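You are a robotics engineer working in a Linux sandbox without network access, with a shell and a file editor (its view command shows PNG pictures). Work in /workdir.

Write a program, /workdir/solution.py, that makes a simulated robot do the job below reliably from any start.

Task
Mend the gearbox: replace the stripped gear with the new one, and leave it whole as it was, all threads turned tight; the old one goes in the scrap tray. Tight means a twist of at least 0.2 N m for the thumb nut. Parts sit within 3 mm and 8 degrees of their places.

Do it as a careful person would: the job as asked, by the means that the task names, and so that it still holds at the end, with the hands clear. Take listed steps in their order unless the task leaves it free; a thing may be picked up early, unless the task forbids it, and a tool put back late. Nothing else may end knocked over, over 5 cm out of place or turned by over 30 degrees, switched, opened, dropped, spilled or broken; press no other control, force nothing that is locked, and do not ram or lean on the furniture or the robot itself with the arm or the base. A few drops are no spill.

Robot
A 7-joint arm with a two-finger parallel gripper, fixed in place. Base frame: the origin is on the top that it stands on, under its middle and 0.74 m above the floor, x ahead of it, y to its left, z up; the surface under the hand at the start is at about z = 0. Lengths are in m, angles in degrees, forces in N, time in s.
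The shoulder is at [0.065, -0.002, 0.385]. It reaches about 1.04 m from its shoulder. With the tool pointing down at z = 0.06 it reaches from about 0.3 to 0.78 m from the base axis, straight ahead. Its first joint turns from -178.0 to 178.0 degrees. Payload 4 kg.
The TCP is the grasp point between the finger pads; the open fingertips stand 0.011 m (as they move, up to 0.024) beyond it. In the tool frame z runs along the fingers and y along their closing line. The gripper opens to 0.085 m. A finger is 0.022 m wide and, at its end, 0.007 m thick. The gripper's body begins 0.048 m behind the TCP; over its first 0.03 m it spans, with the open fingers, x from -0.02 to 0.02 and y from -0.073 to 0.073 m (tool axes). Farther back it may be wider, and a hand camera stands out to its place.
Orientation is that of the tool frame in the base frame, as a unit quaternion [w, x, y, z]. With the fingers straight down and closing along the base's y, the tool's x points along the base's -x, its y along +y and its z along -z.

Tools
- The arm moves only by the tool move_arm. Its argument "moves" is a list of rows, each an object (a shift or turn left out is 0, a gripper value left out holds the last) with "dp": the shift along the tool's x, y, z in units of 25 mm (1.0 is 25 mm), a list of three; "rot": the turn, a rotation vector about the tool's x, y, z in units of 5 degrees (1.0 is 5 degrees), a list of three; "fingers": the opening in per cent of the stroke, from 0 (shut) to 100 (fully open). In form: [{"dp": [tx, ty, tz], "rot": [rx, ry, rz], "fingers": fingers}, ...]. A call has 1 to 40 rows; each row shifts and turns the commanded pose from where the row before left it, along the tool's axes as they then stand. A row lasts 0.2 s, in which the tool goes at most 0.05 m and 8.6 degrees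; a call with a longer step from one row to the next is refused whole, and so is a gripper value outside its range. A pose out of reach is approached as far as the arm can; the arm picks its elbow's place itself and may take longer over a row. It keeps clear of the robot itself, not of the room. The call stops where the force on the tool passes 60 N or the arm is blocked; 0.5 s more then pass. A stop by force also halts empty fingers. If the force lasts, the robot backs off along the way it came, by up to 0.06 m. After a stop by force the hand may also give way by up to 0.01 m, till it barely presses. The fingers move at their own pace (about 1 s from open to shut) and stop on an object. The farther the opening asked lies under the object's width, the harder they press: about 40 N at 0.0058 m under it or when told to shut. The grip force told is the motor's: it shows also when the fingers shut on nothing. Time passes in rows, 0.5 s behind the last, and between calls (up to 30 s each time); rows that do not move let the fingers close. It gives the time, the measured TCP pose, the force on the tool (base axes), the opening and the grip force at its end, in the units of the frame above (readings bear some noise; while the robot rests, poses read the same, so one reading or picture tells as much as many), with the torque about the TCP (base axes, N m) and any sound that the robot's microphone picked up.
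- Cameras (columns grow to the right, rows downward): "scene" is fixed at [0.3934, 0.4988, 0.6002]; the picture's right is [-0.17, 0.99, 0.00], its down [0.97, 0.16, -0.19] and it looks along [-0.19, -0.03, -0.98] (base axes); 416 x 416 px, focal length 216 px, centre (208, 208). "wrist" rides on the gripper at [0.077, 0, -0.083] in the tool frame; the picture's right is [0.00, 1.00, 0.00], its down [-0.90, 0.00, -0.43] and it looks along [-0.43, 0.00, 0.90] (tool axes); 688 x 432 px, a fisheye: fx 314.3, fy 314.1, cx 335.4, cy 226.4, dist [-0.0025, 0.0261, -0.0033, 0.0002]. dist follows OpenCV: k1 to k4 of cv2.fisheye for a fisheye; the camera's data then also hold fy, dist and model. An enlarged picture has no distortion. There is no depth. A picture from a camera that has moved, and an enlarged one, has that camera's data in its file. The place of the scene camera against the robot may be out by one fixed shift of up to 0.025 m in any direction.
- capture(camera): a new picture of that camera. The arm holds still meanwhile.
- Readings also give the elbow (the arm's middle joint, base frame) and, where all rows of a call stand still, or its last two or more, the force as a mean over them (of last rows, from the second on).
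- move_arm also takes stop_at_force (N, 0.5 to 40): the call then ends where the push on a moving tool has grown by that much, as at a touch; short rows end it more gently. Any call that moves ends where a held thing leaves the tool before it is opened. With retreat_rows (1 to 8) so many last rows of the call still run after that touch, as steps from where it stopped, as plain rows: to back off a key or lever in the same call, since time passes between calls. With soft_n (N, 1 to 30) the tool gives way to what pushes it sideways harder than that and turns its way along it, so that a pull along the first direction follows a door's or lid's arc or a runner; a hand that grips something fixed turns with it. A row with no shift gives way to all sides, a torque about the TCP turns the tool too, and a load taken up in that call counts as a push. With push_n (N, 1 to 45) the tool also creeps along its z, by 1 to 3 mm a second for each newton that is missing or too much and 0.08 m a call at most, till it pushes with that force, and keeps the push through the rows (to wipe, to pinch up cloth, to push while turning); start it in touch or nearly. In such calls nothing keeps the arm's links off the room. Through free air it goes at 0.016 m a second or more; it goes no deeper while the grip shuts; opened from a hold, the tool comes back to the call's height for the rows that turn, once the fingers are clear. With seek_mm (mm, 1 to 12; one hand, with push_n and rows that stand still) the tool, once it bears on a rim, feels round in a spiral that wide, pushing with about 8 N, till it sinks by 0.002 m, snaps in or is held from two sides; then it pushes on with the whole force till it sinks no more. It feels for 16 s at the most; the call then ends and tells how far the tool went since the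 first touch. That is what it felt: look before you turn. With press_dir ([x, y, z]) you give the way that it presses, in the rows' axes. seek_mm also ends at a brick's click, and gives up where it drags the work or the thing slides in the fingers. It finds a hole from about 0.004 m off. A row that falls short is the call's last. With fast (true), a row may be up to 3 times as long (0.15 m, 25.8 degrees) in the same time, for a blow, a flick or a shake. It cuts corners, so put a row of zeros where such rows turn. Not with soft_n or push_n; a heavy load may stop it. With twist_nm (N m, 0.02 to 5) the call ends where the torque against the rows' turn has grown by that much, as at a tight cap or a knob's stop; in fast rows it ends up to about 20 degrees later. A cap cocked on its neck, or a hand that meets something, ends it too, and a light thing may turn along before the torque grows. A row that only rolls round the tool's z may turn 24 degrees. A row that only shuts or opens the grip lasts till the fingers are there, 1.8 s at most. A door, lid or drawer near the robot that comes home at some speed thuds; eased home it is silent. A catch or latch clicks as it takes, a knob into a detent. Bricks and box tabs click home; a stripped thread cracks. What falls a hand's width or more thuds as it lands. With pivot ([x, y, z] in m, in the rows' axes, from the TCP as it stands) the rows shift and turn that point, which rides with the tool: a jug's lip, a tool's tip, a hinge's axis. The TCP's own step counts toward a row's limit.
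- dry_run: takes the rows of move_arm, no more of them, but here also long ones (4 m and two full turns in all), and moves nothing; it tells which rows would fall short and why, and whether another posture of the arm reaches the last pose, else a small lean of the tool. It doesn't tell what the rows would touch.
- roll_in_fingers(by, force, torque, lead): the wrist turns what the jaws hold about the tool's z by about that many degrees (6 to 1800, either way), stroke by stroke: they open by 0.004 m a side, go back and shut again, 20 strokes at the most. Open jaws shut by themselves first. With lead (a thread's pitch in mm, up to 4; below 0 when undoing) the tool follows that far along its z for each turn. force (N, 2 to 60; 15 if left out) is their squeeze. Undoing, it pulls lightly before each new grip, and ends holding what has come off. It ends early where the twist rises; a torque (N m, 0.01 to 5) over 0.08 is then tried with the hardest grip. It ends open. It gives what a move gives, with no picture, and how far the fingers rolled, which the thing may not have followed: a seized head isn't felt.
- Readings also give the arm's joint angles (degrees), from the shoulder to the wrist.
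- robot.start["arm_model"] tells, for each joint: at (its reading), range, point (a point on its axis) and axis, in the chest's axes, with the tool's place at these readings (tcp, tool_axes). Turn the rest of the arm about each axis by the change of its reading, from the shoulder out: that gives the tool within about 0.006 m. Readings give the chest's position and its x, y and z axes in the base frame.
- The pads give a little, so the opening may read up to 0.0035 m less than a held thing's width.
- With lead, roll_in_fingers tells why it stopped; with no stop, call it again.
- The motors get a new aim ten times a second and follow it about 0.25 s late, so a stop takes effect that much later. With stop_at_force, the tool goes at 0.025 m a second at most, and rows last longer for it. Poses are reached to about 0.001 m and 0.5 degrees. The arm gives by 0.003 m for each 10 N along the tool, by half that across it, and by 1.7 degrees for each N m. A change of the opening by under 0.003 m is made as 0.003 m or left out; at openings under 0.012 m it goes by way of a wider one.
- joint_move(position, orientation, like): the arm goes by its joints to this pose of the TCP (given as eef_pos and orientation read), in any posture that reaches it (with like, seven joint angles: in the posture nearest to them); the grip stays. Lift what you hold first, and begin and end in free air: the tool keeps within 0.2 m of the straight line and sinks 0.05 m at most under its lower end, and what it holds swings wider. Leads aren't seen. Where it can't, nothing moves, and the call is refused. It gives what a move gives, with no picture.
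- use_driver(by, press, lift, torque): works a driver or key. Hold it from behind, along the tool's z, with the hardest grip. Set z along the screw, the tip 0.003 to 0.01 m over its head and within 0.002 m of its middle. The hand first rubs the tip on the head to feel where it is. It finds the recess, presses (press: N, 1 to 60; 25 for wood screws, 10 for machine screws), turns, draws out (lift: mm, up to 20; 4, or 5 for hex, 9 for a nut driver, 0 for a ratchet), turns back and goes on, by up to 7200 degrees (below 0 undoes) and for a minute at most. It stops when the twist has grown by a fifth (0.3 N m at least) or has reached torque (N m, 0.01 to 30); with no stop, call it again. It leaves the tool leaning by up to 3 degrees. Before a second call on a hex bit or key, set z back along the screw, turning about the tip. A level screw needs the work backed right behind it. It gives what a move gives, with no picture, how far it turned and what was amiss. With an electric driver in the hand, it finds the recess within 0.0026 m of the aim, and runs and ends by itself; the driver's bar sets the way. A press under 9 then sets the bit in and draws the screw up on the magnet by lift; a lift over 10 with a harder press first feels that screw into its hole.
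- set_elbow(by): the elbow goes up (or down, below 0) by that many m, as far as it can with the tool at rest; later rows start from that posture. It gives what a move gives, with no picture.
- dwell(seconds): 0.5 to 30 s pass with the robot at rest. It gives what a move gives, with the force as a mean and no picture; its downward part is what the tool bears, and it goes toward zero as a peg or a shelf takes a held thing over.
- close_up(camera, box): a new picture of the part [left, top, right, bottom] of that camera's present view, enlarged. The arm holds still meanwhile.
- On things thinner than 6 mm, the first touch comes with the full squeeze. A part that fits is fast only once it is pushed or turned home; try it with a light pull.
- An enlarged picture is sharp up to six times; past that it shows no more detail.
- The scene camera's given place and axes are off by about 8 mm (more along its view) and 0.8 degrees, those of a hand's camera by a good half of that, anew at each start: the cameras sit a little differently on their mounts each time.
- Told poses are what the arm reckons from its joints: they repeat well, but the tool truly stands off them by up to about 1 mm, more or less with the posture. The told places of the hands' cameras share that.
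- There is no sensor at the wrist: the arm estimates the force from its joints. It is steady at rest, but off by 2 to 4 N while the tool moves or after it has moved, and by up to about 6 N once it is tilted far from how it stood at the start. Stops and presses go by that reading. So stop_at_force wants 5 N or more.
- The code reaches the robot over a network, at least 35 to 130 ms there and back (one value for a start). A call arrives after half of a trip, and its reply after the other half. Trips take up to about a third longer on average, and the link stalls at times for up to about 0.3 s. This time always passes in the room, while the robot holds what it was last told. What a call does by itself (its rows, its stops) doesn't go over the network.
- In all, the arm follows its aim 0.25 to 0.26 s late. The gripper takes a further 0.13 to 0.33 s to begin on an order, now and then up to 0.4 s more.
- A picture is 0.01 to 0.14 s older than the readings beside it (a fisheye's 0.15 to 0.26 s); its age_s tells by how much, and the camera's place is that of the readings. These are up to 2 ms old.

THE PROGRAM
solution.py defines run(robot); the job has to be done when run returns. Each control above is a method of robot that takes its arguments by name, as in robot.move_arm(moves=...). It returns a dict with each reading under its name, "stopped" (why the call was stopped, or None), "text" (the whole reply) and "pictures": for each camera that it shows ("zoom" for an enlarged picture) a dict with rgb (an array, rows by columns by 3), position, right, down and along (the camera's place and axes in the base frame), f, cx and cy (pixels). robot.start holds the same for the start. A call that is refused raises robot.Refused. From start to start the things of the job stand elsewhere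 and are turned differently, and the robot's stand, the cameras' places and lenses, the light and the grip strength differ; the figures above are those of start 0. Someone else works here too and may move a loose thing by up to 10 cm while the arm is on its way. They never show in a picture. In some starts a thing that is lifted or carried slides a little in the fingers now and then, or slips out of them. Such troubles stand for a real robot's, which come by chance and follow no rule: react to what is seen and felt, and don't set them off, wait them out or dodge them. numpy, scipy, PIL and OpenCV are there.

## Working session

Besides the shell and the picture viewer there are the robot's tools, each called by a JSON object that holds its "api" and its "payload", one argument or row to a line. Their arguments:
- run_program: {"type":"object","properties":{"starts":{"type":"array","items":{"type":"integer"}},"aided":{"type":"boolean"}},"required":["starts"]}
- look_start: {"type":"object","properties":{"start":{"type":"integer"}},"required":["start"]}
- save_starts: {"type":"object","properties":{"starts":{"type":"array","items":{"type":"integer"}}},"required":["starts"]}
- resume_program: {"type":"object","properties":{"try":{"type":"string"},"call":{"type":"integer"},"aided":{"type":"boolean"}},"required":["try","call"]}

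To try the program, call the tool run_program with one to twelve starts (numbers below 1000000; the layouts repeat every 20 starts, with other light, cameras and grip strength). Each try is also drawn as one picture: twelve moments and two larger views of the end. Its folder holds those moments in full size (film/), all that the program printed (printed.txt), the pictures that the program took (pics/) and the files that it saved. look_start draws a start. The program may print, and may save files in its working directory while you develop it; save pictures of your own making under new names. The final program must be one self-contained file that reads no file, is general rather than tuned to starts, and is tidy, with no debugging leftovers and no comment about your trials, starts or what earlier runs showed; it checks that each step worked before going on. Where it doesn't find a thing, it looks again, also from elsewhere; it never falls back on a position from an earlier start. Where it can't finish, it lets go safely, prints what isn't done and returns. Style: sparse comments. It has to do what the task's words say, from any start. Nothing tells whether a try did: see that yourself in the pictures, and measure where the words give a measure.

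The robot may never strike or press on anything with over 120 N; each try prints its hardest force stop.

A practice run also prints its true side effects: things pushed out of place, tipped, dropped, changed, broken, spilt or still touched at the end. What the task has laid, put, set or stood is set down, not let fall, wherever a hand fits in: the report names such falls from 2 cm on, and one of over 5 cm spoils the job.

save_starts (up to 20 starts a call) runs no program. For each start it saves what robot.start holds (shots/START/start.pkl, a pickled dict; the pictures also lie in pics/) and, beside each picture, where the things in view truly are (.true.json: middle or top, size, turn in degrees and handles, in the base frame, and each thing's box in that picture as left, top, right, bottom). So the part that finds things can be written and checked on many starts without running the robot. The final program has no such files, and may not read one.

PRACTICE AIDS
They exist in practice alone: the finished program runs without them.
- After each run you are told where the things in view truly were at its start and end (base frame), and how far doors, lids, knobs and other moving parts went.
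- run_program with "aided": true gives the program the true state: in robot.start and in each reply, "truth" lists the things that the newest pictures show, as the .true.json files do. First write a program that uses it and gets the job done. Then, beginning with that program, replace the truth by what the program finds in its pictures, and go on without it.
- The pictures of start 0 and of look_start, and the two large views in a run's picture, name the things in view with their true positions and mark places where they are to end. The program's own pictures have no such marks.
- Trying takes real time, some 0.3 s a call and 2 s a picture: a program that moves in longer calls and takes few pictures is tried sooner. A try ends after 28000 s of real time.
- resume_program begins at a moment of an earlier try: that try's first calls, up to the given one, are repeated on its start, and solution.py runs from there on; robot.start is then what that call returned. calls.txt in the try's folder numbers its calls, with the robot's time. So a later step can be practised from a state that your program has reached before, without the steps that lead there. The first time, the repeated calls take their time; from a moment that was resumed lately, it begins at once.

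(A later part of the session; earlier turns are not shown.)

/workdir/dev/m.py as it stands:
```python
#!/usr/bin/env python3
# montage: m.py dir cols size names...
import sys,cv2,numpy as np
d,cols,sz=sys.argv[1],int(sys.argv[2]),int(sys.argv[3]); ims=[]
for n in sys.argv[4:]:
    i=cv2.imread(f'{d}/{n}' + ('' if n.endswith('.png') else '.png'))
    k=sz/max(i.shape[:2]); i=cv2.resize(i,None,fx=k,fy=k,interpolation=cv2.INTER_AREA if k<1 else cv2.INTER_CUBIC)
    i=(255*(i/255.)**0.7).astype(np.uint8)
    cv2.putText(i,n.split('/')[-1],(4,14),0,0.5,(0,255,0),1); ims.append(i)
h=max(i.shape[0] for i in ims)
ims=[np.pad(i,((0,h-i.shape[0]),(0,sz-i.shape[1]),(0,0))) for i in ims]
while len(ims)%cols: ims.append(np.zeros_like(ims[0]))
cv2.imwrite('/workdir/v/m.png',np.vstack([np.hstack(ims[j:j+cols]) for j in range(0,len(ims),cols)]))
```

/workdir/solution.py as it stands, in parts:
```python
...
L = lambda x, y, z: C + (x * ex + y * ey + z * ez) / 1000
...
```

View /workdir/v/m.png

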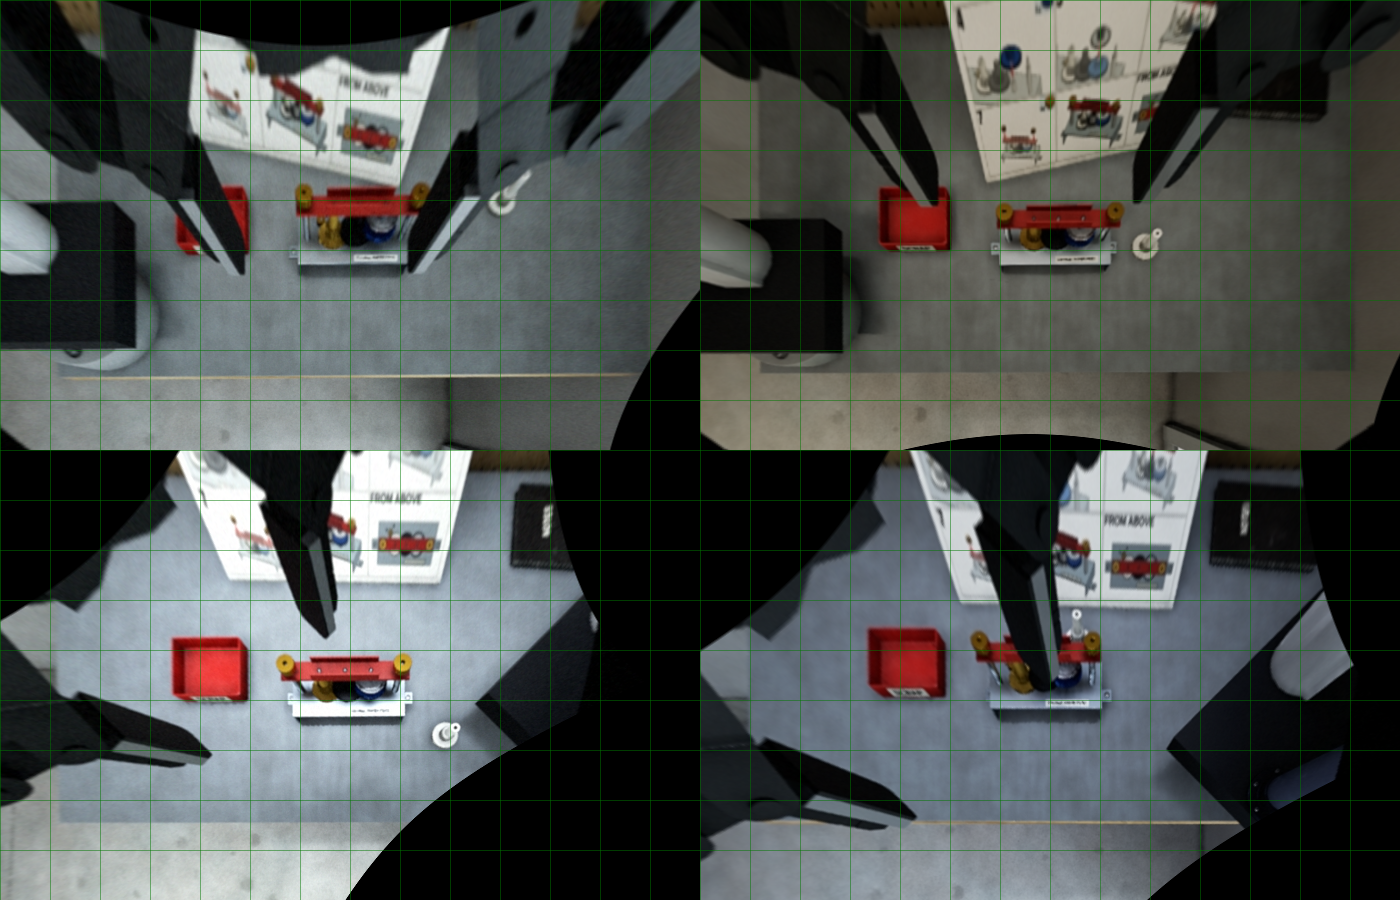

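```bash
cd /workdir
cat > dev/base.py <<'EOF'
import pickle
import cv2
import numpy as np
from scipy.spatial.transform import Rotation

LOG = open('log.txt', 'w')
def log(*a):
    LOG.write(' '.join(str(x) for x in a) + '\n'); LOG.flush()

UP = np.array([0.0, 0.0, 1.0])
def wrap(a): return (a + 180.0) % 360.0 - 180.0
def turn(axis, deg): return Rotation.from_rotvec(np.radians(deg) * np.asarray(axis, float)).as_matrix()
def rotvec(R): return np.degrees(Rotation.from_matrix(R).as_rotvec())
def heading(v): return np.degrees(np.arctan2(v[1], v[0]))
def hand(yaw, lean=0.0):
    return turn(UP, yaw) @ np.diag([1.0, -1.0, -1.0]) @ turn([0, 1, 0], lean)

class Arm:
    def __init__(s, robot):
        s.robot = robot
        s.axis = np.array([60., 0, 0])
        s.read(robot.start)
    def read(s, o):
        s.o = o
        s.p = np.array(o['eef_pos']) * 1000
        w, x, y, z = o['orientation']
        s.R = Rotation.from_quat([x, y, z, w]).as_matrix()
        s.gap = o['opening'] * 1000
        s.q = np.array(o['joint angles'])
        return o
    def az(s, p): return heading(p - s.axis)
    def yaw(s, R=None): return heading((s.R if R is None else R)[:, 1]) + 90
    def roll(s):
        return s.q[6] + wrap(s.yaw() - s.az(s.p) - s.q[6])
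    def send(s, rows, tag='', **kw):
        for i in range(0, len(rows), 40):
            o = s.read(s.robot.move_arm(moves=rows[i:i + 40], **kw))
            if o['stopped']: break
        log(f"{o['t']:.1f}", tag, 'p', np.round(s.p, 1), 'tilt', np.round(s.R[:2, 2] * 57.3, 1), 'F', o['ft_force'], 'M', o['moment'], 'gap', round(s.gap, 1), o['gripper_force'], 'q', s.q.astype(int), o['stopped'] or '', [l for l in o['text'].split('\n') if l.split(':')[0] not in KNOWN] or '')
        return o
    def path(s, p, R, step, ang=8.0):
        p = np.asarray(p, float)
        daz = wrap(s.az(p) - s.az(s.p))
        spin = wrap(s.yaw(R) - s.az(p)) - s.roll() + daz
        rest = rotvec((turn(UP, spin) @ s.R).T @ R)
        n = int(max(1, np.ceil(np.linalg.norm(p - s.p) / step), np.ceil((abs(spin) + np.linalg.norm(rest)) / ang)))
        rows, pa, Ra = [], s.p, s.R
        for i in range(1, n + 1):
            pb = s.p + (p - s.p) * i / n
            Rb = turn(UP, spin * i / n) @ s.R @ turn(rest, i / n)
            rows.append({'dp': (Ra.T @ (pb - pa) / 25).tolist(), 'rot': (rotvec(Ra.T @ Rb) / 5).tolist()})
            pa, Ra = pb, Rb
        return rows
    def go(s, p, R=None, gap=None, step=40, rest=0, **kw):
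        R = s.R if R is None else R
        rows = s.path(p, R, step) + [{}] * rest
        if gap is not None: rows[0]['fingers'] = min(100, gap / 0.85)
        return s.send(rows, 'go %s' % np.round(p, 1), **kw)
    def grip(s, gap):
        return s.send([{'fingers': min(100, gap / 0.85)}], 'grip %s' % gap)
    def spin_rows(s, deg):
        n = int(np.ceil(abs(deg) / 23.5))
        return [{'rot': [0, 0, -deg / n / 5]} for _ in range(n)]
    def save(s, name, pic):
        pickle.dump({'pic': pic, 'p': s.p, 'R': s.R, 'truth': s.truth, 'gap': s.gap}, open(name + '.pkl', 'wb'))
        cv2.imwrite(name + '.png', pic['rgb'][:, :, ::-1])
    def snap(s, name):
        o = s.robot.capture(camera='wrist'); s.truth = o.get('truth'); s.save(name, o['pictures']['wrist']); return o['pictures']['wrist']
    def zoom(s, name, P, half):
        c = s.R.T @ (np.array(P) - s.p) - [77, 0, -83]
        c = np.array([[0, 1, 0], [-0.9033, 0, -0.4289], [-0.4289, 0, 0.9033]]) @ c
        uv = cv2.fisheye.projectPoints(c.reshape(1, 1, 3), np.zeros(3), np.zeros(3), np.array([[314.3, 0, 335.4], [0, 314.1, 226.4], [0, 0, 1]]), np.array([-0.0025, 0.0261, -0.0033, 0.0002]))[0].ravel()
        u = np.clip(uv[0], half, 688 - half); v = np.clip(uv[1], half, 432 - half)
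        o = s.robot.close_up(camera='wrist', box=[int(u) - half, int(v) - half, int(u) + half, int(v) + half]); s.truth = o.get('truth'); s.save(name, o['pictures']['zoom']); return o['pictures']['zoom']
KNOWN = ['t', 'eef_pos', 'orientation', 'ft_force', 'mean force', 'moment', 'opening', 'gripper_force', 'joint angles', 'elbow', "joints allow a turn about the tool's z of", 'chest position', 'chest axes']
BOX = {0: (301, 335, -135), 1: (450, -76, 180), 2: (372, 264, -135), 3: (126, -500, -90), 6: (450, -76, 180), 5: (126, -500, -90), 10: (450, -76, 180)}
def frame(x, y, yaw):
    Rb = turn(UP, yaw)
    return lambda a, b, c: np.array([x, y, 0.]) + Rb @ [a, b, c]
EOF
cat > dev/e4.py <<'EOF'
def setdown(a, L, x, y, z, R, op):
    a.go(L(x, y, a.p[2]), R, step=25)
    a.go(L(x, y, z + 6), R, step=25)
    a.go(L(x, y, z - 4), R, step=2, stop_at_force=6)
    a.grip(op)
    a.go(a.p + [0, 0, 40], R)
def unscrew(a, L, x, name):
    P = L(x, 0, 116); az = a.az(P)
    a.go(L(x, 0, 150), hand(az - 140), gap=38)
    a.zoom(name, L(x, 0, 100), 60)
    a.go(P, hand(az - 140), rest=1)
    for k in range(12):
        a.send([{'fingers': 20 / 0.85}] + a.spin_rows(280) + [{'dp': [0, 0, -0.78 / 25]}], 'turn %d' % k)
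        if k >= 6:
            z = a.p[2]
            a.send([{'dp': [0, 0, -1.5 / 25]}] * 2 + [{}] * 2, 'pull')
            if a.p[2] - z > 2.4 and abs(a.o['ft_force'][2]) < 5: break
            a.send([{'dp': [0, 0, 3 / 25]}], 'back')
        a.send([{'fingers': 34 / 0.85}] + a.spin_rows(-280), 'return')
    a.go(a.p + [0, 0, 15], step=3)
    a.zoom(name + 'h', a.p - [0, 0, 12], 60)
    a.go(a.p + [0, 0, 15], step=10)
def run(robot):
    a = Arm(robot)
    b = [t for t in robot.start['truth'] if t['name'] == 'bearing bridge'][0]
    Y = b['yaw']; L = frame(b['centre'][0] * 1000, b['centre'][1] * 1000, Y)
    R = hand(Y - 90); az = a.az(L(0, 0, 0))
    a.go(L(0, -30, 300), R)
    a.snap('survey')
    for i, r in enumerate((-135, -45, 45, 135)):
        a.go(L(0, 0, 200), hand(az + r), rest=2)
        a.zoom('cal%d' % i, L(0, 0, 95), 170)
    for x, px, nm in ((-86, -130, 'nutA'), (86, -75, 'nutB')):
        unscrew(a, L, x, nm)
        setdown(a, L, px, -100, 27, R, 40)
        a.zoom(nm + 'p', L(px, -100, 10), 60)
        a.go(L(px, -100, 150), R)
    RB = hand(Y if abs(wrap(Y - az)) < 90 else Y + 180)
    a.go(L(0, 0, 150), RB, gap=50)
    a.snap('br0')
    a.go(L(0, 0, 112), RB, rest=1)
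    a.grip(12)
    a.go(L(0, 0, 150), RB, step=5)
    a.snap('br2')
    a.zoom('br2z', a.p + a.R @ [50, 0, 22], 140)
    setdown(a, L, 0, -180, 27, RB, 50)
    a.go(L(0, -180, 150), R)
    a.zoom('brp', L(0, -180, 5), 170)
    a.go(L(0, 0, 150), R, gap=42)
    a.zoom('open', L(0, 0, 70), 170)
    for nm, x, zt, zf, px in (('disc', 40, 84, 70, -10), ('blue', 40, 70, 52, 60), ('black', 0, 84, 43, 130)):
        a.go(L(x, 0, 130), R, gap=42, rest=1)
        a.zoom(nm + '0', L(x, 0, zt - 5), 80)
        g = zt + 23 - (8 if nm != 'black' else 12)
        a.go(L(x, 0, g), R, rest=1)
        a.grip(6)
        a.go(L(x, 0, 165), R, step=6)
        a.zoom(nm + '2', a.p - [0, 0, 22], 90)
        setdown(a, L, px, -100, g - zf, R, 42)
        a.zoom(nm + '3', L(px, -100, 10), 80)
        a.go(L(px, -100, 150), R)
    a.go(L(-40, 0, 130), R, gap=42)
    a.zoom('old0', L(-40, 0, 60), 80)
    a.go(L(-40, 0, 95), R, rest=1)
    a.grip(6)
    a.go(L(-40, 0, 170), R, step=6)
    a.zoom('old2', a.p - [0, 0, 30], 90)
    setdown(a, L, -270, 50, 95 - 34 + 4, R, 42)
    a.go(L(-270, 50, 170), R)
    a.go(L(0, 0, 150), R, gap=85)
    a.zoom('empty', L(0, 0, 60), 170)
    a.go(L(0, -60, 300), R)
    a.snap('top')
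EOF
cat dev/base.py dev/e4.py > solution.py
```

```text
(no output)
```

{"api": "run_program", "payload": {
  "starts": [3,1,2],
  "aided": true
}}

```text
start 3: the program ran to its end; ended at 323 s after 143 calls; force stops 0; side effects: none; picture: runs/005_start3/film.png
truly, at the start (base frame, m): new gear middle [0.292, -0.745, 0.025], turned -80.0 degrees; black gear middle [0.126, -0.5, 0.064], turned -90.0 degrees; blue gear middle [0.126, -0.54, 0.061], turned -87.0 degrees; encoder disc middle [0.126, -0.54, 0.077], turned -90.0 degrees; bearing bridge middle [0.126, -0.5, 0.093], turned -90.0 degrees; thumb nut middle [0.126, -0.414, 0.097], turned -90.0 degrees; thumb nut middle [0.126, -0.586, 0.097], turned -90.0 degrees; stripped gear middle [0.126, -0.46, 0.059], turned -90.0 degrees; scrap top [0.176, -0.23, 0.004], turned -90.0 degrees; leaflet middle [0.403, -0.416, 0.133], turned -82.0 degrees; scrap tray middle [0.176, -0.23, 0.014], turned -90.0 degrees
truly, at the end (base frame, m): new gear middle [0.292, -0.745, 0.025], turned -80.0 degrees; black gear middle [0.028, -0.629, 0.021], turned -91.0 degrees; blue gear middle [0.027, -0.56, 0.009], turned -86.0 degrees; encoder disc middle [0.026, -0.489, 0.007], turned -90.0 degrees; bearing bridge middle [-0.054, -0.501, 0.008], turned -90.0 degrees; thumb nut middle [0.027, -0.37, 0.009], turned 111.0 degrees; thumb nut middle [0.026, -0.424, 0.009], turned 115.0 degrees; stripped gear middle [0.176, -0.229, 0.029], turned -89.0 degrees; scrap top [0.176, -0.23, 0.004], turned -90.0 degrees; leaflet middle [0.403, -0.416, 0.133], turned -82.0 degrees; scrap tray middle [0.176, -0.23, 0.014], turned -90.0 degrees

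start 1: the program ran to its end; ended at 306 s after 143 calls; force stops 1, the hardest at 60 N; side effects: none; picture: runs/005_start1/film.png
truly, at the start (base frame, m): new gear middle [0.352, -0.15, 0.025], turned 95.0 degrees; black gear middle [0.45, -0.076, 0.064], turned -180.0 degrees; blue gear middle [0.41, -0.076, 0.061], turned -177.0 degrees; encoder disc middle [0.41, -0.076, 0.077], turned 180.0 degrees; bearing bridge middle [0.45, -0.076, 0.093], turned 180.0 degrees; thumb nut middle [0.536, -0.076, 0.097], turned 180.0 degrees; thumb nut middle [0.364, -0.076, 0.097], turned 180.0 degrees; stripped gear middle [0.49, -0.076, 0.059], turned 180.0 degrees; scrap top [0.72, -0.126, 0.004], turned 180.0 degrees
truly, at the end (base frame, m): new gear middle [0.352, -0.15, 0.025], turned 95.0 degrees; black gear middle [0.448, -0.076, 0.098], turned 62.0 degrees; blue gear middle [0.409, -0.076, 0.088], turned -165.0 degrees; encoder disc middle [0.46, 0.024, 0.007], turned -180.0 degrees; bearing bridge middle [0.451, 0.104, 0.008], turned -180.0 degrees; thumb nut middle [0.58, 0.024, 0.009], turned -142.0 degrees; thumb nut middle [0.525, 0.024, 0.009], turned -136.0 degrees; stripped gear middle [0.488, -0.076, 0.101], turned -180.0 degrees; scrap top [0.72, -0.126, 0.004], turned 180.0 degrees; leaflet middle [0.553, -0.307, 0.133], turned -180.0 degrees; scrap tray middle [0.72, -0.126, 0.014], turned 180.0 degrees

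start 2: the program ran to its end; ended at 313 s after 143 calls; force stops 1, the hardest at 60 N; side effects: none; picture: runs/005_start2/film.png
truly, at the start (base frame, m): new gear middle [0.404, 0.149, 0.025], turned 106.0 degrees; black gear middle [0.372, 0.264, 0.064], turned -135.0 degrees; blue gear middle [0.344, 0.236, 0.061], turned -132.0 degrees; encoder disc middle [0.344, 0.236, 0.077], turned -135.0 degrees; bearing bridge middle [0.372, 0.264, 0.093], turned -135.0 degrees; thumb nut middle [0.433, 0.325, 0.097], turned -135.0 degrees; thumb nut middle [0.311, 0.204, 0.097], turned -135.0 degrees; stripped gear middle [0.4, 0.293, 0.059], turned -135.0 degrees; scrap top [0.598, 0.42, 0.004], turned -135.0 degrees
truly, at the end (base frame, m): new gear middle [0.404, 0.149, 0.025], turned 106.0 degrees; black gear middle [0.21, 0.243, 0.021], turned -135.0 degrees; blue gear middle [0.295, 0.234, 0.042], turned 46.0 degrees; encoder disc middle [0.309, 0.342, 0.007], turned -135.0 degrees; bearing bridge middle [0.245, 0.392, 0.008], turned -135.0 degrees; thumb nut middle [0.393, 0.426, 0.009], turned -103.0 degrees; thumb nut middle [0.356, 0.387, 0.009], turned -97.0 degrees; stripped gear middle [0.597, 0.421, 0.029], turned -135.0 degrees; scrap top [0.598, 0.42, 0.004], turned -135.0 degrees; leaflet middle [0.537, 0.046, 0.133], turned -136.0 degrees; scrap tray middle [0.598, 0.42, 0.014], turned -135.0 degrees
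```

```bash
cd /workdir; ls -l --time-style=full-iso runs/005_start*/{survey,top}.png | awk '{print $7,$9}'; sed -n '6,8p;18,32p' runs/005_start3/log.txt | cut -c1-210; echo; grep -n -A8 "grip 6" runs/005_start1/log.txt | sed -n 1,24p | cut -c1-250; echo;  grep -n -A4 "grip 6" runs/005_start2/log.txt | sed -n 7,12p | cut -c1-250
```

```text
00:16:32.694817989 runs/005_start1/survey.png
00:23:03.598800434 runs/005_start1/top.png
00:16:31.522818042 runs/005_start2/survey.png
00:23:16.930799836 runs/005_start2/top.png
00:16:30.662818081 runs/005_start3/survey.png
00:23:40.978798756 runs/005_start3/top.png
23.0 go [ 126. -414.  150.] p [ 126.7 -413.8  150.8] tilt [0.  0.1] F [-0.2, -0.9, 0.5] M [0.06, -0.11, 0.07] gap 38.4 0.0 q [ -66   37   21  111  -22   35 -118]  
24.1 go [ 126. -414.  116.] p [ 125.6 -414.1  116.1] tilt [0.1 0.2] F [-0.3, -0.7, 0.9] M [0.01, -0.05, 0.11] gap 38.4 0.1 q [ -68   41   18  112  -24   30 -117]  
29.7 turn 0 p [ 126.4 -413.6  117.1] tilt [0. 0.] F [2.5, 0.7, 0.9] M [0.03, -0.13, 0.13] gap 26.8 48.0 q [-120   66  -69  110   72   63   78]  
79.9 turn 5 p [ 126.5 -414.2  121.3] tilt [ 0.1 -0.1] F [2.1, -0.8, 0.9] M [0.06, -0.14, 0.09] gap 26.8 48.2 q [-111   51  -48  110   55   44   90]  
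84.8 return p [ 125.6 -414.   121.1] tilt [0.  0.1] F [-0.4, -1.7, 0.9] M [0.1, -0.15, 0.02] gap 34.4 0.0 q [-46  51  54 113 -57  48 -87]  
90.2 turn 6 p [ 126.5 -413.6  122.1] tilt [ 0.1 -0.1] F [2.3, 0.3, 1.0] M [-0.06, 0.05, 0.09] gap 26.8 48.0 q [-111   51  -48  110   55   44   90]  
91.6 pull p [ 126.5 -413.7  122.1] tilt [0. 0.] F [3.1, -1.2, -6.1] M [-0.08, 0.1, 0.07] gap 26.8 48.0 q [-111   51  -48  110   55   44   90]  
92.4 back p [ 126.5 -413.7  122.1] tilt [0. 0.] F [2.6, 0.7, 1.0] M [-0.03, 0.12, 0.08] gap 26.8 48.0 q [-111   51  -48  110   55   44   90]  
97.3 return p [ 125.8 -414.   122.6] tilt [-0.  -0.1] F [-0.1, 0.1, 0.2] M [-0.06, -0.08, 0.03] gap 34.4 0.1 q [-45  51  55 113 -58  49 -87]  
102.6 turn 7 p [ 126.1 -413.6  122.8] tilt [0.1 0.1] F [2.2, -1.2, -0.3] M [0.06, -0.13, 0.01] gap 26.8 47.8 q [-112   52  -49  110   56   45   90]  
104.2 pull p [ 126.1 -413.7  125.6] tilt [-0.1  0.1] F [0.2, -1.0, -0.6] M [0.02, -0.03, 0.11] gap 26.8 48.3 q [-112   51  -49  110   55   46   90]  
105.8 go [ 126.1 -413.7  140.6] p [ 125.6 -414.   140.7] tilt [-0.2  0. ] F [0.6, -0.2, -0.6] M [-0.02, 0.09, 0.1] gap 26.8 48.0 q [-113   50  -50  109   53   47   91]  
107.0 go [ 125.6 -414.   155.7] p [ 126.  -414.1  155.8] tilt [-0.2  0. ] F [-0.3, 0.1, -0.9] M [-0.1, -0.02, 0.06] gap 26.8 47.7 q [-114   48  -52  109   51   49   93]  
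113.6 go [  26.  -370.   155.8] p [  25.4 -370.3  155.3] tilt [0.2 0.1] F [0.9, -0.8, 0.4] M [0.1, 0.03, 0.11] gap 26.8 48.3 q [-88  32  10 119 -11  29 -72]  
115.3 go [  26. -370.   33.] p [  26.  -370.    32.9] tilt [-0.1 -0.1] F [-0.7, -1.4, -1.3] M [0.15, -0.11, 0.02] gap 26.8 48.5 q [-92  50   3 121 -17   8 -68]  
117.0 go [  26. -370.   23.] p [  26.1 -370.6   27.6] tilt [-0.1 -0.1] F [-0.8, -1.6, -0.4] M [0.09, -0.1, 0.11] gap 26.8 47.8 q [-92  51   3 121 -17   8 -67] stopped in row 5: the force on the tool changed by 
118.2 grip 40 p [  26.2 -370.6   27.5] tilt [-0.1 -0.1] F [-0.5, -1.4, -0.6] M [0.08, -0.1, 0.11] gap 40.4 0.1 q [-92  51   3 121 -17   8 -67]  
119.0 go [  26.2 -370.6   67.5] p [  26.3 -370.5   67.6] tilt [0.2 0. ] F [-1.3, -1.3, 0.4] M [0.1, -0.28, 0.02] gap 40.4 0.1 q [-91  44   5 121 -17  14 -67]  

75:239.7 grip 6 p [409.7 -76.5  98.8] tilt [0.4 0.2] F [-0.1, -1.0, -0.7] M [0.33, -0.14, -0.2] gap 18.1 43.7 q [-39  47 -38 123  61  30  44]  
76-242.6 go [410. -76. 165.] p [410.9 -75.5 164.6] tilt [ 0.2 -0.2] F [-0.1, 0.2, -1.5] M [0.06, -0.1, -0.29] gap 18.1 43.6 q [-46  40 -49 120  49  41  54]  
77-244.3 go [460.   24.  164.6] p [460.   23.8 164.1] tilt [-0.3 -0.2] F [-1.2, -1.6, -0.6] M [0.11, -0.24, -0.2] gap 18.1 43.4 q [-28  43 -47 112  46  45  43]  
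78-246.2 go [460.  24.  35.] p [459.4  24.5  34.7] tilt [0.2 0.1] F [-0.6, -0.2, -1.4] M [0.05, -0.07, -0.2] gap 18.1 43.6 q [-18  56 -30 114  65  27  27]  
79-247.9 go [460.  24.  25.] p [460.3  24.3  28.3] tilt [0.2 0.1] F [-1.2, 0.9, -0.1] M [-0.03, -0.22, -0.13] gap 18.1 43.7 q [-17  57 -30 114  66  27  26] stopped in row 5: the force on the tool changed by as much as was asked; the commanded pose no
80-249.2 grip 42 p [460.3  24.3  28.3] tilt [0.2 0.1] F [-1.3, 0.6, -0.6] M [-0.02, -0.19, -0.12] gap 41.4 0.2 q [-17  57 -30 114  66  27  26]  
81-250.0 go [460.3  24.3  68.3] p [460.3  23.4  68.5] tilt [-0.4  0.1] F [-0.6, -1.1, -2.2] M [0.29, -0.01, -0.34] gap 41.4 0.0 q [-21  53 -35 114  59  33  33]  
82-251.2 go [460.  24. 150.] p [460.4  25.  150. ] tilt [-0.1 -0.2] F [-1.5, -1.7, -3.2] M [0.26, -0.12, -0.19] gap 41.4 0.0 q [-26  44 -45 113  47  43  41]  
83-252.6 go [410. -76. 130.] p [409.2 -76.4 129.7] tilt [0.1 0.1] F [-0.1, -1.2, -3.0] M [0.21, 0.17, -0.2] gap 41.4 0.1 q [-42  43 -43 122  54  35  50]  
--
85:255.1 grip 6 p [410.  -76.3  99.7] tilt [-0.1  0.1] F [-1.3, 0.5, 1.4] M [0.0, 0.08, -0.11] gap 5.9 2.5 q [-39  47 -38 122  59  31  45]  ['stops so far: 1, the hardest at 60 N']
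86-257.8 go [410. -76. 165.] p [410.5 -75.9 164.7] tilt [0.2 0. ] F [1.4, 0.0, -1.5] M [-0.09, 0.23, -0.18] gap 5.2 0.0 q [-46  40 -48 120  47  40  55]  ['stops so far: 1, the hardest at 60 N']
87-259.5 go [390.   24.  164.7] p [389.5  23.8 164.5] tilt [ 0.  -0.2] F [0.4, -1.9, -0.7] M [0.26, 0.0, -0.19] gap 5.2 0.0 q [-29  37 -47 125  47  37  37]  ['stops so far: 1, the hardest at 60 N']
88-261.2 go [390.  24.  39.] p [390.5  24.6  38.8] tilt [-0.1  0.1] F [1.1, -0.7, -0.4] M [0.09, 0.27, -0.31] gap 5.2 0.0 q [-10  51 -19 127  79  15   8]  ['stops so far: 1, the hardest at 60 N']
89-262.8 go [390.  24.  29.] p [390.1  24.3  29.2] tilt [0.  0.2] F [0.6, -2.0, -0.7] M [0.36, 0.16, -0.19] gap 5.2 0.0 q [ -8  52 -16 127  85  13   2]  ['stops so far: 1, the hardest at 60 N']
90-264.1 grip 42 p [390.2  24.3  29.2] tilt [0.  0.2] F [0.5, -1.7, -0.6] M [0.32, 0.14, -0.19] gap 42.5 0.0 q [ -8  52 -16 127  85  13   2]  ['stops so far: 1, the hardest at 60 N']
91-265.0 go [390.2  24.3  69.2] p [390.5  24.6  70.1] tilt [0.2 0. ] F [0.6, -2.6, -3.2] M [0.43, 0.19, -0.18] gap 42.5 0.0 q [-17  48 -29 128  71  22  16]  ['stops so far: 1, the hardest at 60 N']
92-266.1 go [390.  24. 150.] p [389.3  24.2 150.1] tilt [0.2 0. ] F [-0.2, 0.2, -0.5] M [-0.18, 0.01, -0.33] gap 42.5 0.0 q [-28  39 -45 126  51  34  34]  ['stops so far: 1, the hardest at 60 N']
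93-267.4 go [450. -76. 130.] p [449.3 -77.2 129.4] tilt [-0.4  0.1] F [-1.2, -0.8, -0.1] M [0.09, -0.13, -0.15] gap 42.5 0.1 q [-41  47 -45 114  52  41  52]  ['stops so far: 1, the hardest at 60 N']
--
95:270.0 grip 6 p [450.2 -74.9  94.9] tilt [-0.  -0.2] F [0.2, 1.3, -0.7] M [-0.19, 0.04, -0.16] gap 15.9 39.6 q [-37  50 -40 115  57  36  48]  ['stops so far: 1, the hardest at 60 N']
96-272.8 go [450. -76. 165.] p [452.1 -76.9 164. ] tilt [ 0.3 -0.2] F [0.4, -0.1, 0.0] M [0.01, 0.05, -0.08] gap 5.6 0.1 q [-43  44 -49 113  48  45  55] stopped in row 12: the held thing left the tool; the commanded pose is now the measured one ['sto
97-274.8 go [320.  24. 164.] p [319.6  23.8 164. ] tilt [ 0.1 -0.2] F [-0.5, 0.1, -0.9] M [0.14, -0.06, -0.22] gap 5.6 0.1 q [-29  31 -46 138  51  29  30]  ['stops so far: 1, the hardest at 60 N']
98-276.6 go [320.  24.  58.] p [320.5  24.9  57.1] tilt [-0.2 -0.1] F [-1.6, 0.6, -0.1] M [-0.08, -0.02, -0.16] gap 5.6 0.1 q [-13  49 -26 140 109  21 -24]  ['stops so far: 1, the hardest at 60 N']

85:260.8 grip 6 p [343.2 235.6  94.3] tilt [1.1 1.3] F [0.1, -0.7, 0.8] M [0.23, -0.13, -0.04] gap 6.7 0.4 q [ 14  47 -35 122  61  28  37] stopped in row 1: the force on the tool passed its limit at 60 N (the readings are from after the stop); the co
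86-263.8 go [343.7 235.7 165. ] p [344.1 235.7 165.3] tilt [-0.1 -0.1] F [0.2, 0.0, -0.3] M [0.25, -0.05, -0.3] gap 6.7 0.0 q [  6  40 -47 118  46  41  50]  ['stops so far: 1, the hardest at 60 N']
87-265.7 go [258.9 292.3 165.3] p [258.9 292.9 165. ] tilt [0. 0.] F [0.7, -1.1, 0.2] M [0.43, -0.19, -0.03] gap 6.7 0.1 q [ 23  38 -46 121  45  39  34]  ['stops so far: 1, the hardest at 60 N']
88-267.6 go [258.9 292.3  39. ] p [258.2 292.   38.6] tilt [0.1 0.2] F [0.4, -0.2, -1.5] M [0.09, -0.04, 0.01] gap 6.7 0.1 q [ 39  52 -22 124  72  18  10]  ['stops so far: 1, the hardest at 60 N']
89-269.2 go [258.9 292.3  29. ] p [259.9 291.6  28.6] tilt [0.1 0.2] F [1.6, -0.8, -0.4] M [0.22, 0.15, -0.09] gap 6.7 0.0 q [ 40  53 -19 123  74  16   7]  ['stops so far: 1, the hardest at 60 N']
--
```

```bash
cd /workdir; dev/m.py runs/005_start3 4 420 open empty br2z brp disc0 disc2 blue0 blue2 black0 black2 old2 nutAh
```

```text
(no output)
```

View /workdir/v/m.png

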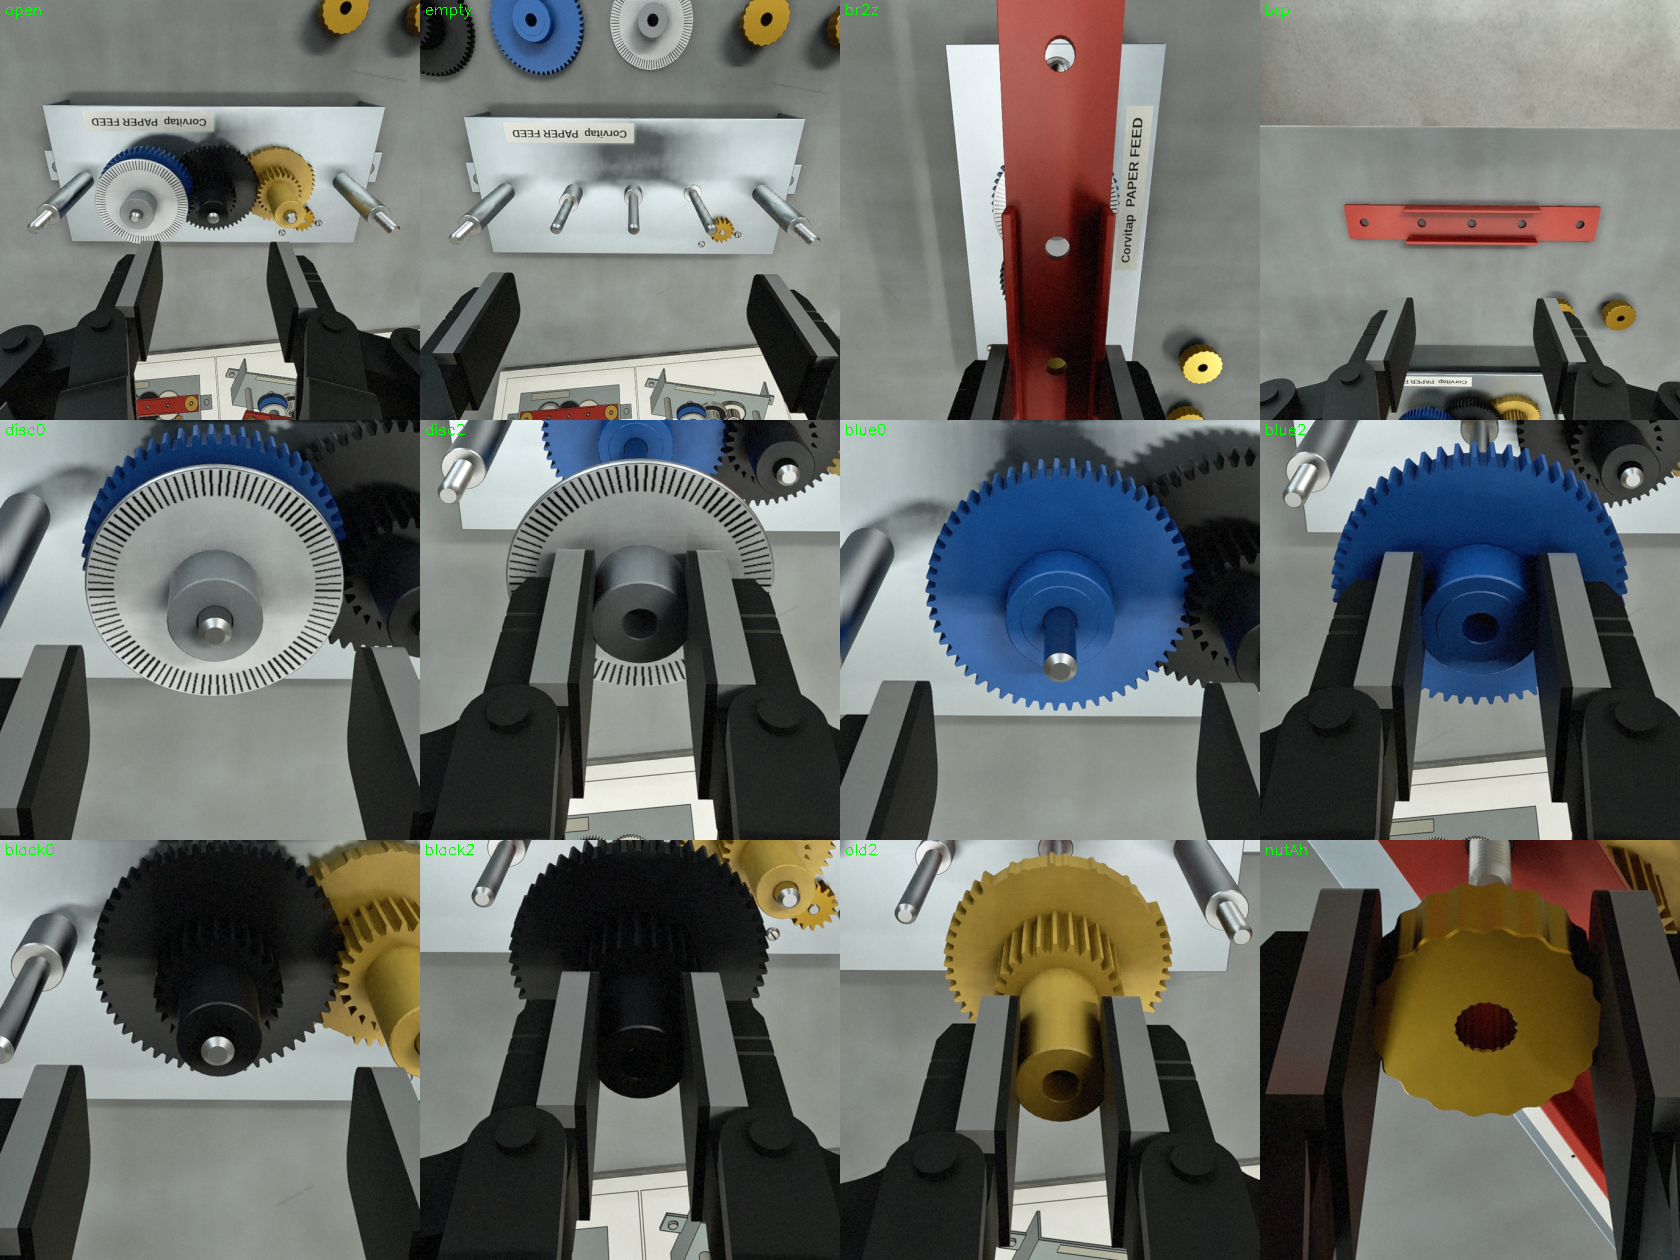

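```bash
cd /workdir
cat >> dev/base.py <<'EOF'
def posture(a, p, R):
    z = R[:, 2]; w = p - 309.5 * z - a.axis - [0, 0, 385]
    az = heading(w); r = np.hypot(w[0], w[1]); d = np.linalg.norm(w)
    q4 = np.degrees(np.arccos(np.clip((d * d - 420.8 ** 2 - 314.3 ** 2) / (2 * 420.8 * 314.3), -1, 1)))
    q2 = np.degrees(np.arctan2(r, w[2]) - np.arctan2(314.3 * np.sin(np.radians(q4)), 420.8 + 314.3 * np.cos(np.radians(q4))))
    lean = np.degrees(np.arcsin(z @ turn(UP, az)[:, 0]))
    return [az, q2, 0, q4, 0, 180 - lean - q2 - q4, wrap(a.yaw(R) - az)]
def jgo(a, p, R, like=None):
    x, y, z, w = Rotation.from_matrix(R).as_quat()
    like = posture(a, p, R) if like is None else like
    try:
        o = a.read(a.robot.joint_move(position=(p / 1000).tolist(), orientation=[w, x, y, z], like=[float(v) for v in like]))
        log(f"{o['t']:.1f}", 'jgo err', np.round(a.p - p, 1), np.round(rotvec(R.T @ a.R), 2), 'F', o['ft_force'], a.q, np.round(like), o['stopped'] or '')
    except a.robot.Refused as e:
        log('refused', e)
def fine(a, p, R, n=3, tol=0.2):
    for i in range(n):
        a.read(a.robot.move_arm(moves=a.path(p, R, 20) + [{}]))
        e, r = a.p - p, rotvec(R.T @ a.R)
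        log(f"{a.o['t']:.1f}", ' fine', np.round(e, 1), np.round(r, 2))
        if np.abs(e).max() <= tol and np.abs(r).max() < 0.2: break
EOF
cat > dev/e5.py <<'EOF'
def insert(a, L, x, R, g, zf, nm, top=91):
    z0 = g - zf + top
    jgo(a, L(x, 0, z0 + 15), R)
    fine(a, L(x, 0, z0 + 4), R)
    a.zoom(nm + 'h', a.p - [0, 0, 25], 100)
    a.go(L(x, 0, g - 3), R, step=3, stop_at_force=6)
    for i, d in enumerate((3, -6, 6)):
        if a.p[2] < g + 1: break
        a.send([{'rot': [0, 0, d / 10]}] * 2, 'twist')
        a.go(L(x, 0, g - 3), a.R, step=2, stop_at_force=6)
    a.grip(34)
    a.go(L(x, 0, 135), R)
    a.zoom(nm + 'done', L(x, 0, 70), 100)
def run(robot):
    a = Arm(robot)
    Y = -90; L = frame(126, -500, Y); R = hand(Y)
    N = np.array([292, -745, 0.]); RN = hand(a.az(N), 20)
    jgo(a, N + [0, 0, 160], RN)
    a.zoom('new0', N + [0, 0, 25], 70)
    G = N + [0, 0, 42] - 15 * RN[:, 2]
    a.go(G - 40 * RN[:, 2], RN, gap=45)
    fine(a, G, RN)
    a.grip(6)
    a.go(a.p + [0, 0, 30], step=10)
    a.zoom('new1', N + [0, 0, 60], 100)
    RP = hand(Y, 20)
    P = L(200, -170, 0); G2 = P + [0, 0, 42] - 15 * RP[:, 2]
    a.go(G2 + [0, 0, 30], RP, step=25)
    a.go(G2 - [0, 0, 4], RP, step=3, stop_at_force=6)
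    a.grip(45)
    a.go(P + [0, 0, 110], RP)
    jgo(a, P + [0, 0, 110], R)
    a.zoom('new2', P + [0, 0, 25], 80)
    fine(a, P + [0, 0, 58], R)
    a.grip(6)
    a.go(P + [0, 0, 165], R, step=15)
    insert(a, L, -40, R, 92, 34, 'new')
    for nm, x, g, zf, P in (('black', 0, 95, 43, [28, -629, 0]), ('blue', 40, 85, 52, [27, -560, 0]), ('disc', 40, 99, 70, [26, -489, 0])):
        P = np.array(P, float)
        jgo(a, P + [0, 0, 135], R)
        a.go(P + [0, 0, g - zf + 40], R, gap=42, rest=1)
        a.zoom(nm + 'p', P + [0, 0, 10], 90)
        fine(a, P + [0, 0, g - zf], R)
        a.grip(6)
        a.go(P + [0, 0, 165], R, step=15)
        insert(a, L, x, R, g, zf, nm)
    P = np.array([-54, -501, 0.])
    jgo(a, P + [0, 0, 135], R)
    a.go(P + [0, 0, 80], R, gap=50, rest=1)
    a.zoom('brp', P + a.R @ [20, 0, 0], 170)
    fine(a, P + [0, 0, 27.5], R)
    a.grip(12)
    a.go(P + [0, 0, 150], R, step=15)
    jgo(a, L(0, 0, 150), R)
    fine(a, L(0, 0, 132), R)
    a.zoom('brh', a.p + a.R @ [50, 0, 22], 150)
    a.go(L(0, 0, 108), R, step=2, stop_at_force=8)
    a.grip(50)
    a.go(L(0, 0, 150), R)
    a.zoom('brdone', L(20, 0, 90), 170)
    P = np.array([27, -370, 0.])
    jgo(a, P + [0, 0, 135], R)
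    a.go(P + [0, 0, 65], R, gap=42, rest=1)
    a.zoom('nutp', P + [0, 0, 10], 70)
    fine(a, P + [0, 0, 27.5], R)
    a.grip(18)
    a.go(P + [0, 0, 150], R, step=15)
    RS = hand(a.az(L(-86, 0, 0)) + 160)
    jgo(a, L(-86, 0, 150), RS)
    fine(a, L(-86, 0, 133), RS)
    a.zoom('nuth', a.p - [0, 0, 15], 70)
    a.go(L(-86, 0, 118), RS, step=2, stop_at_force=6)
    a.zoom('nuton', a.p - [0, 0, 15], 70)
EOF
cat dev/base.py dev/e5.py > solution.py
```

```text
(no output)
```

{"api": "resume_program", "payload": {
  "try": "005_start3",
  "call": 143,
  "aided": true
}}

```text
start 3: the program ran to its end; ended at 497 s after 124 calls; force stops 0; side effects: fg nut0 is still touched; picture: runs/006_start3/film.png
truly, at the start (base frame, m): new gear middle [0.292, -0.745, 0.025], turned -80.0 degrees; black gear middle [0.126, -0.5, 0.064], turned -90.0 degrees; blue gear middle [0.126, -0.54, 0.061], turned -87.0 degrees; encoder disc middle [0.126, -0.54, 0.077], turned -90.0 degrees; bearing bridge middle [0.126, -0.5, 0.093], turned -90.0 degrees; thumb nut middle [0.126, -0.414, 0.097], turned -90.0 degrees; thumb nut middle [0.126, -0.586, 0.097], turned -90.0 degrees; stripped gear middle [0.126, -0.46, 0.059], turned -90.0 degrees; scrap top [0.176, -0.23, 0.004], turned -90.0 degrees; leaflet middle [0.403, -0.416, 0.133], turned -82.0 degrees; scrap tray middle [0.176, -0.23, 0.014], turned -90.0 degrees
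truly, at the end (base frame, m): new gear middle [0.126, -0.46, 0.059], turned -97.0 degrees; black gear middle [0.126, -0.5, 0.064], turned -93.0 degrees; blue gear middle [0.126, -0.54, 0.061], turned -88.0 degrees; encoder disc middle [0.126, -0.54, 0.077], turned -102.0 degrees; bearing bridge middle [0.126, -0.5, 0.093], turned -90.0 degrees; thumb nut middle [0.126, -0.414, 0.103], turned -79.0 degrees; thumb nut middle [0.026, -0.424, 0.009], turned 115.0 degrees; stripped gear middle [0.176, -0.229, 0.029], turned -89.0 degrees; scrap top [0.176, -0.23, 0.004], turned -90.0 degrees; scrap tray middle [0.176, -0.23, 0.014], turned -90.0 degrees; leaflet middle [0.403, -0.416, 0.133], turned -82.0 degrees
```

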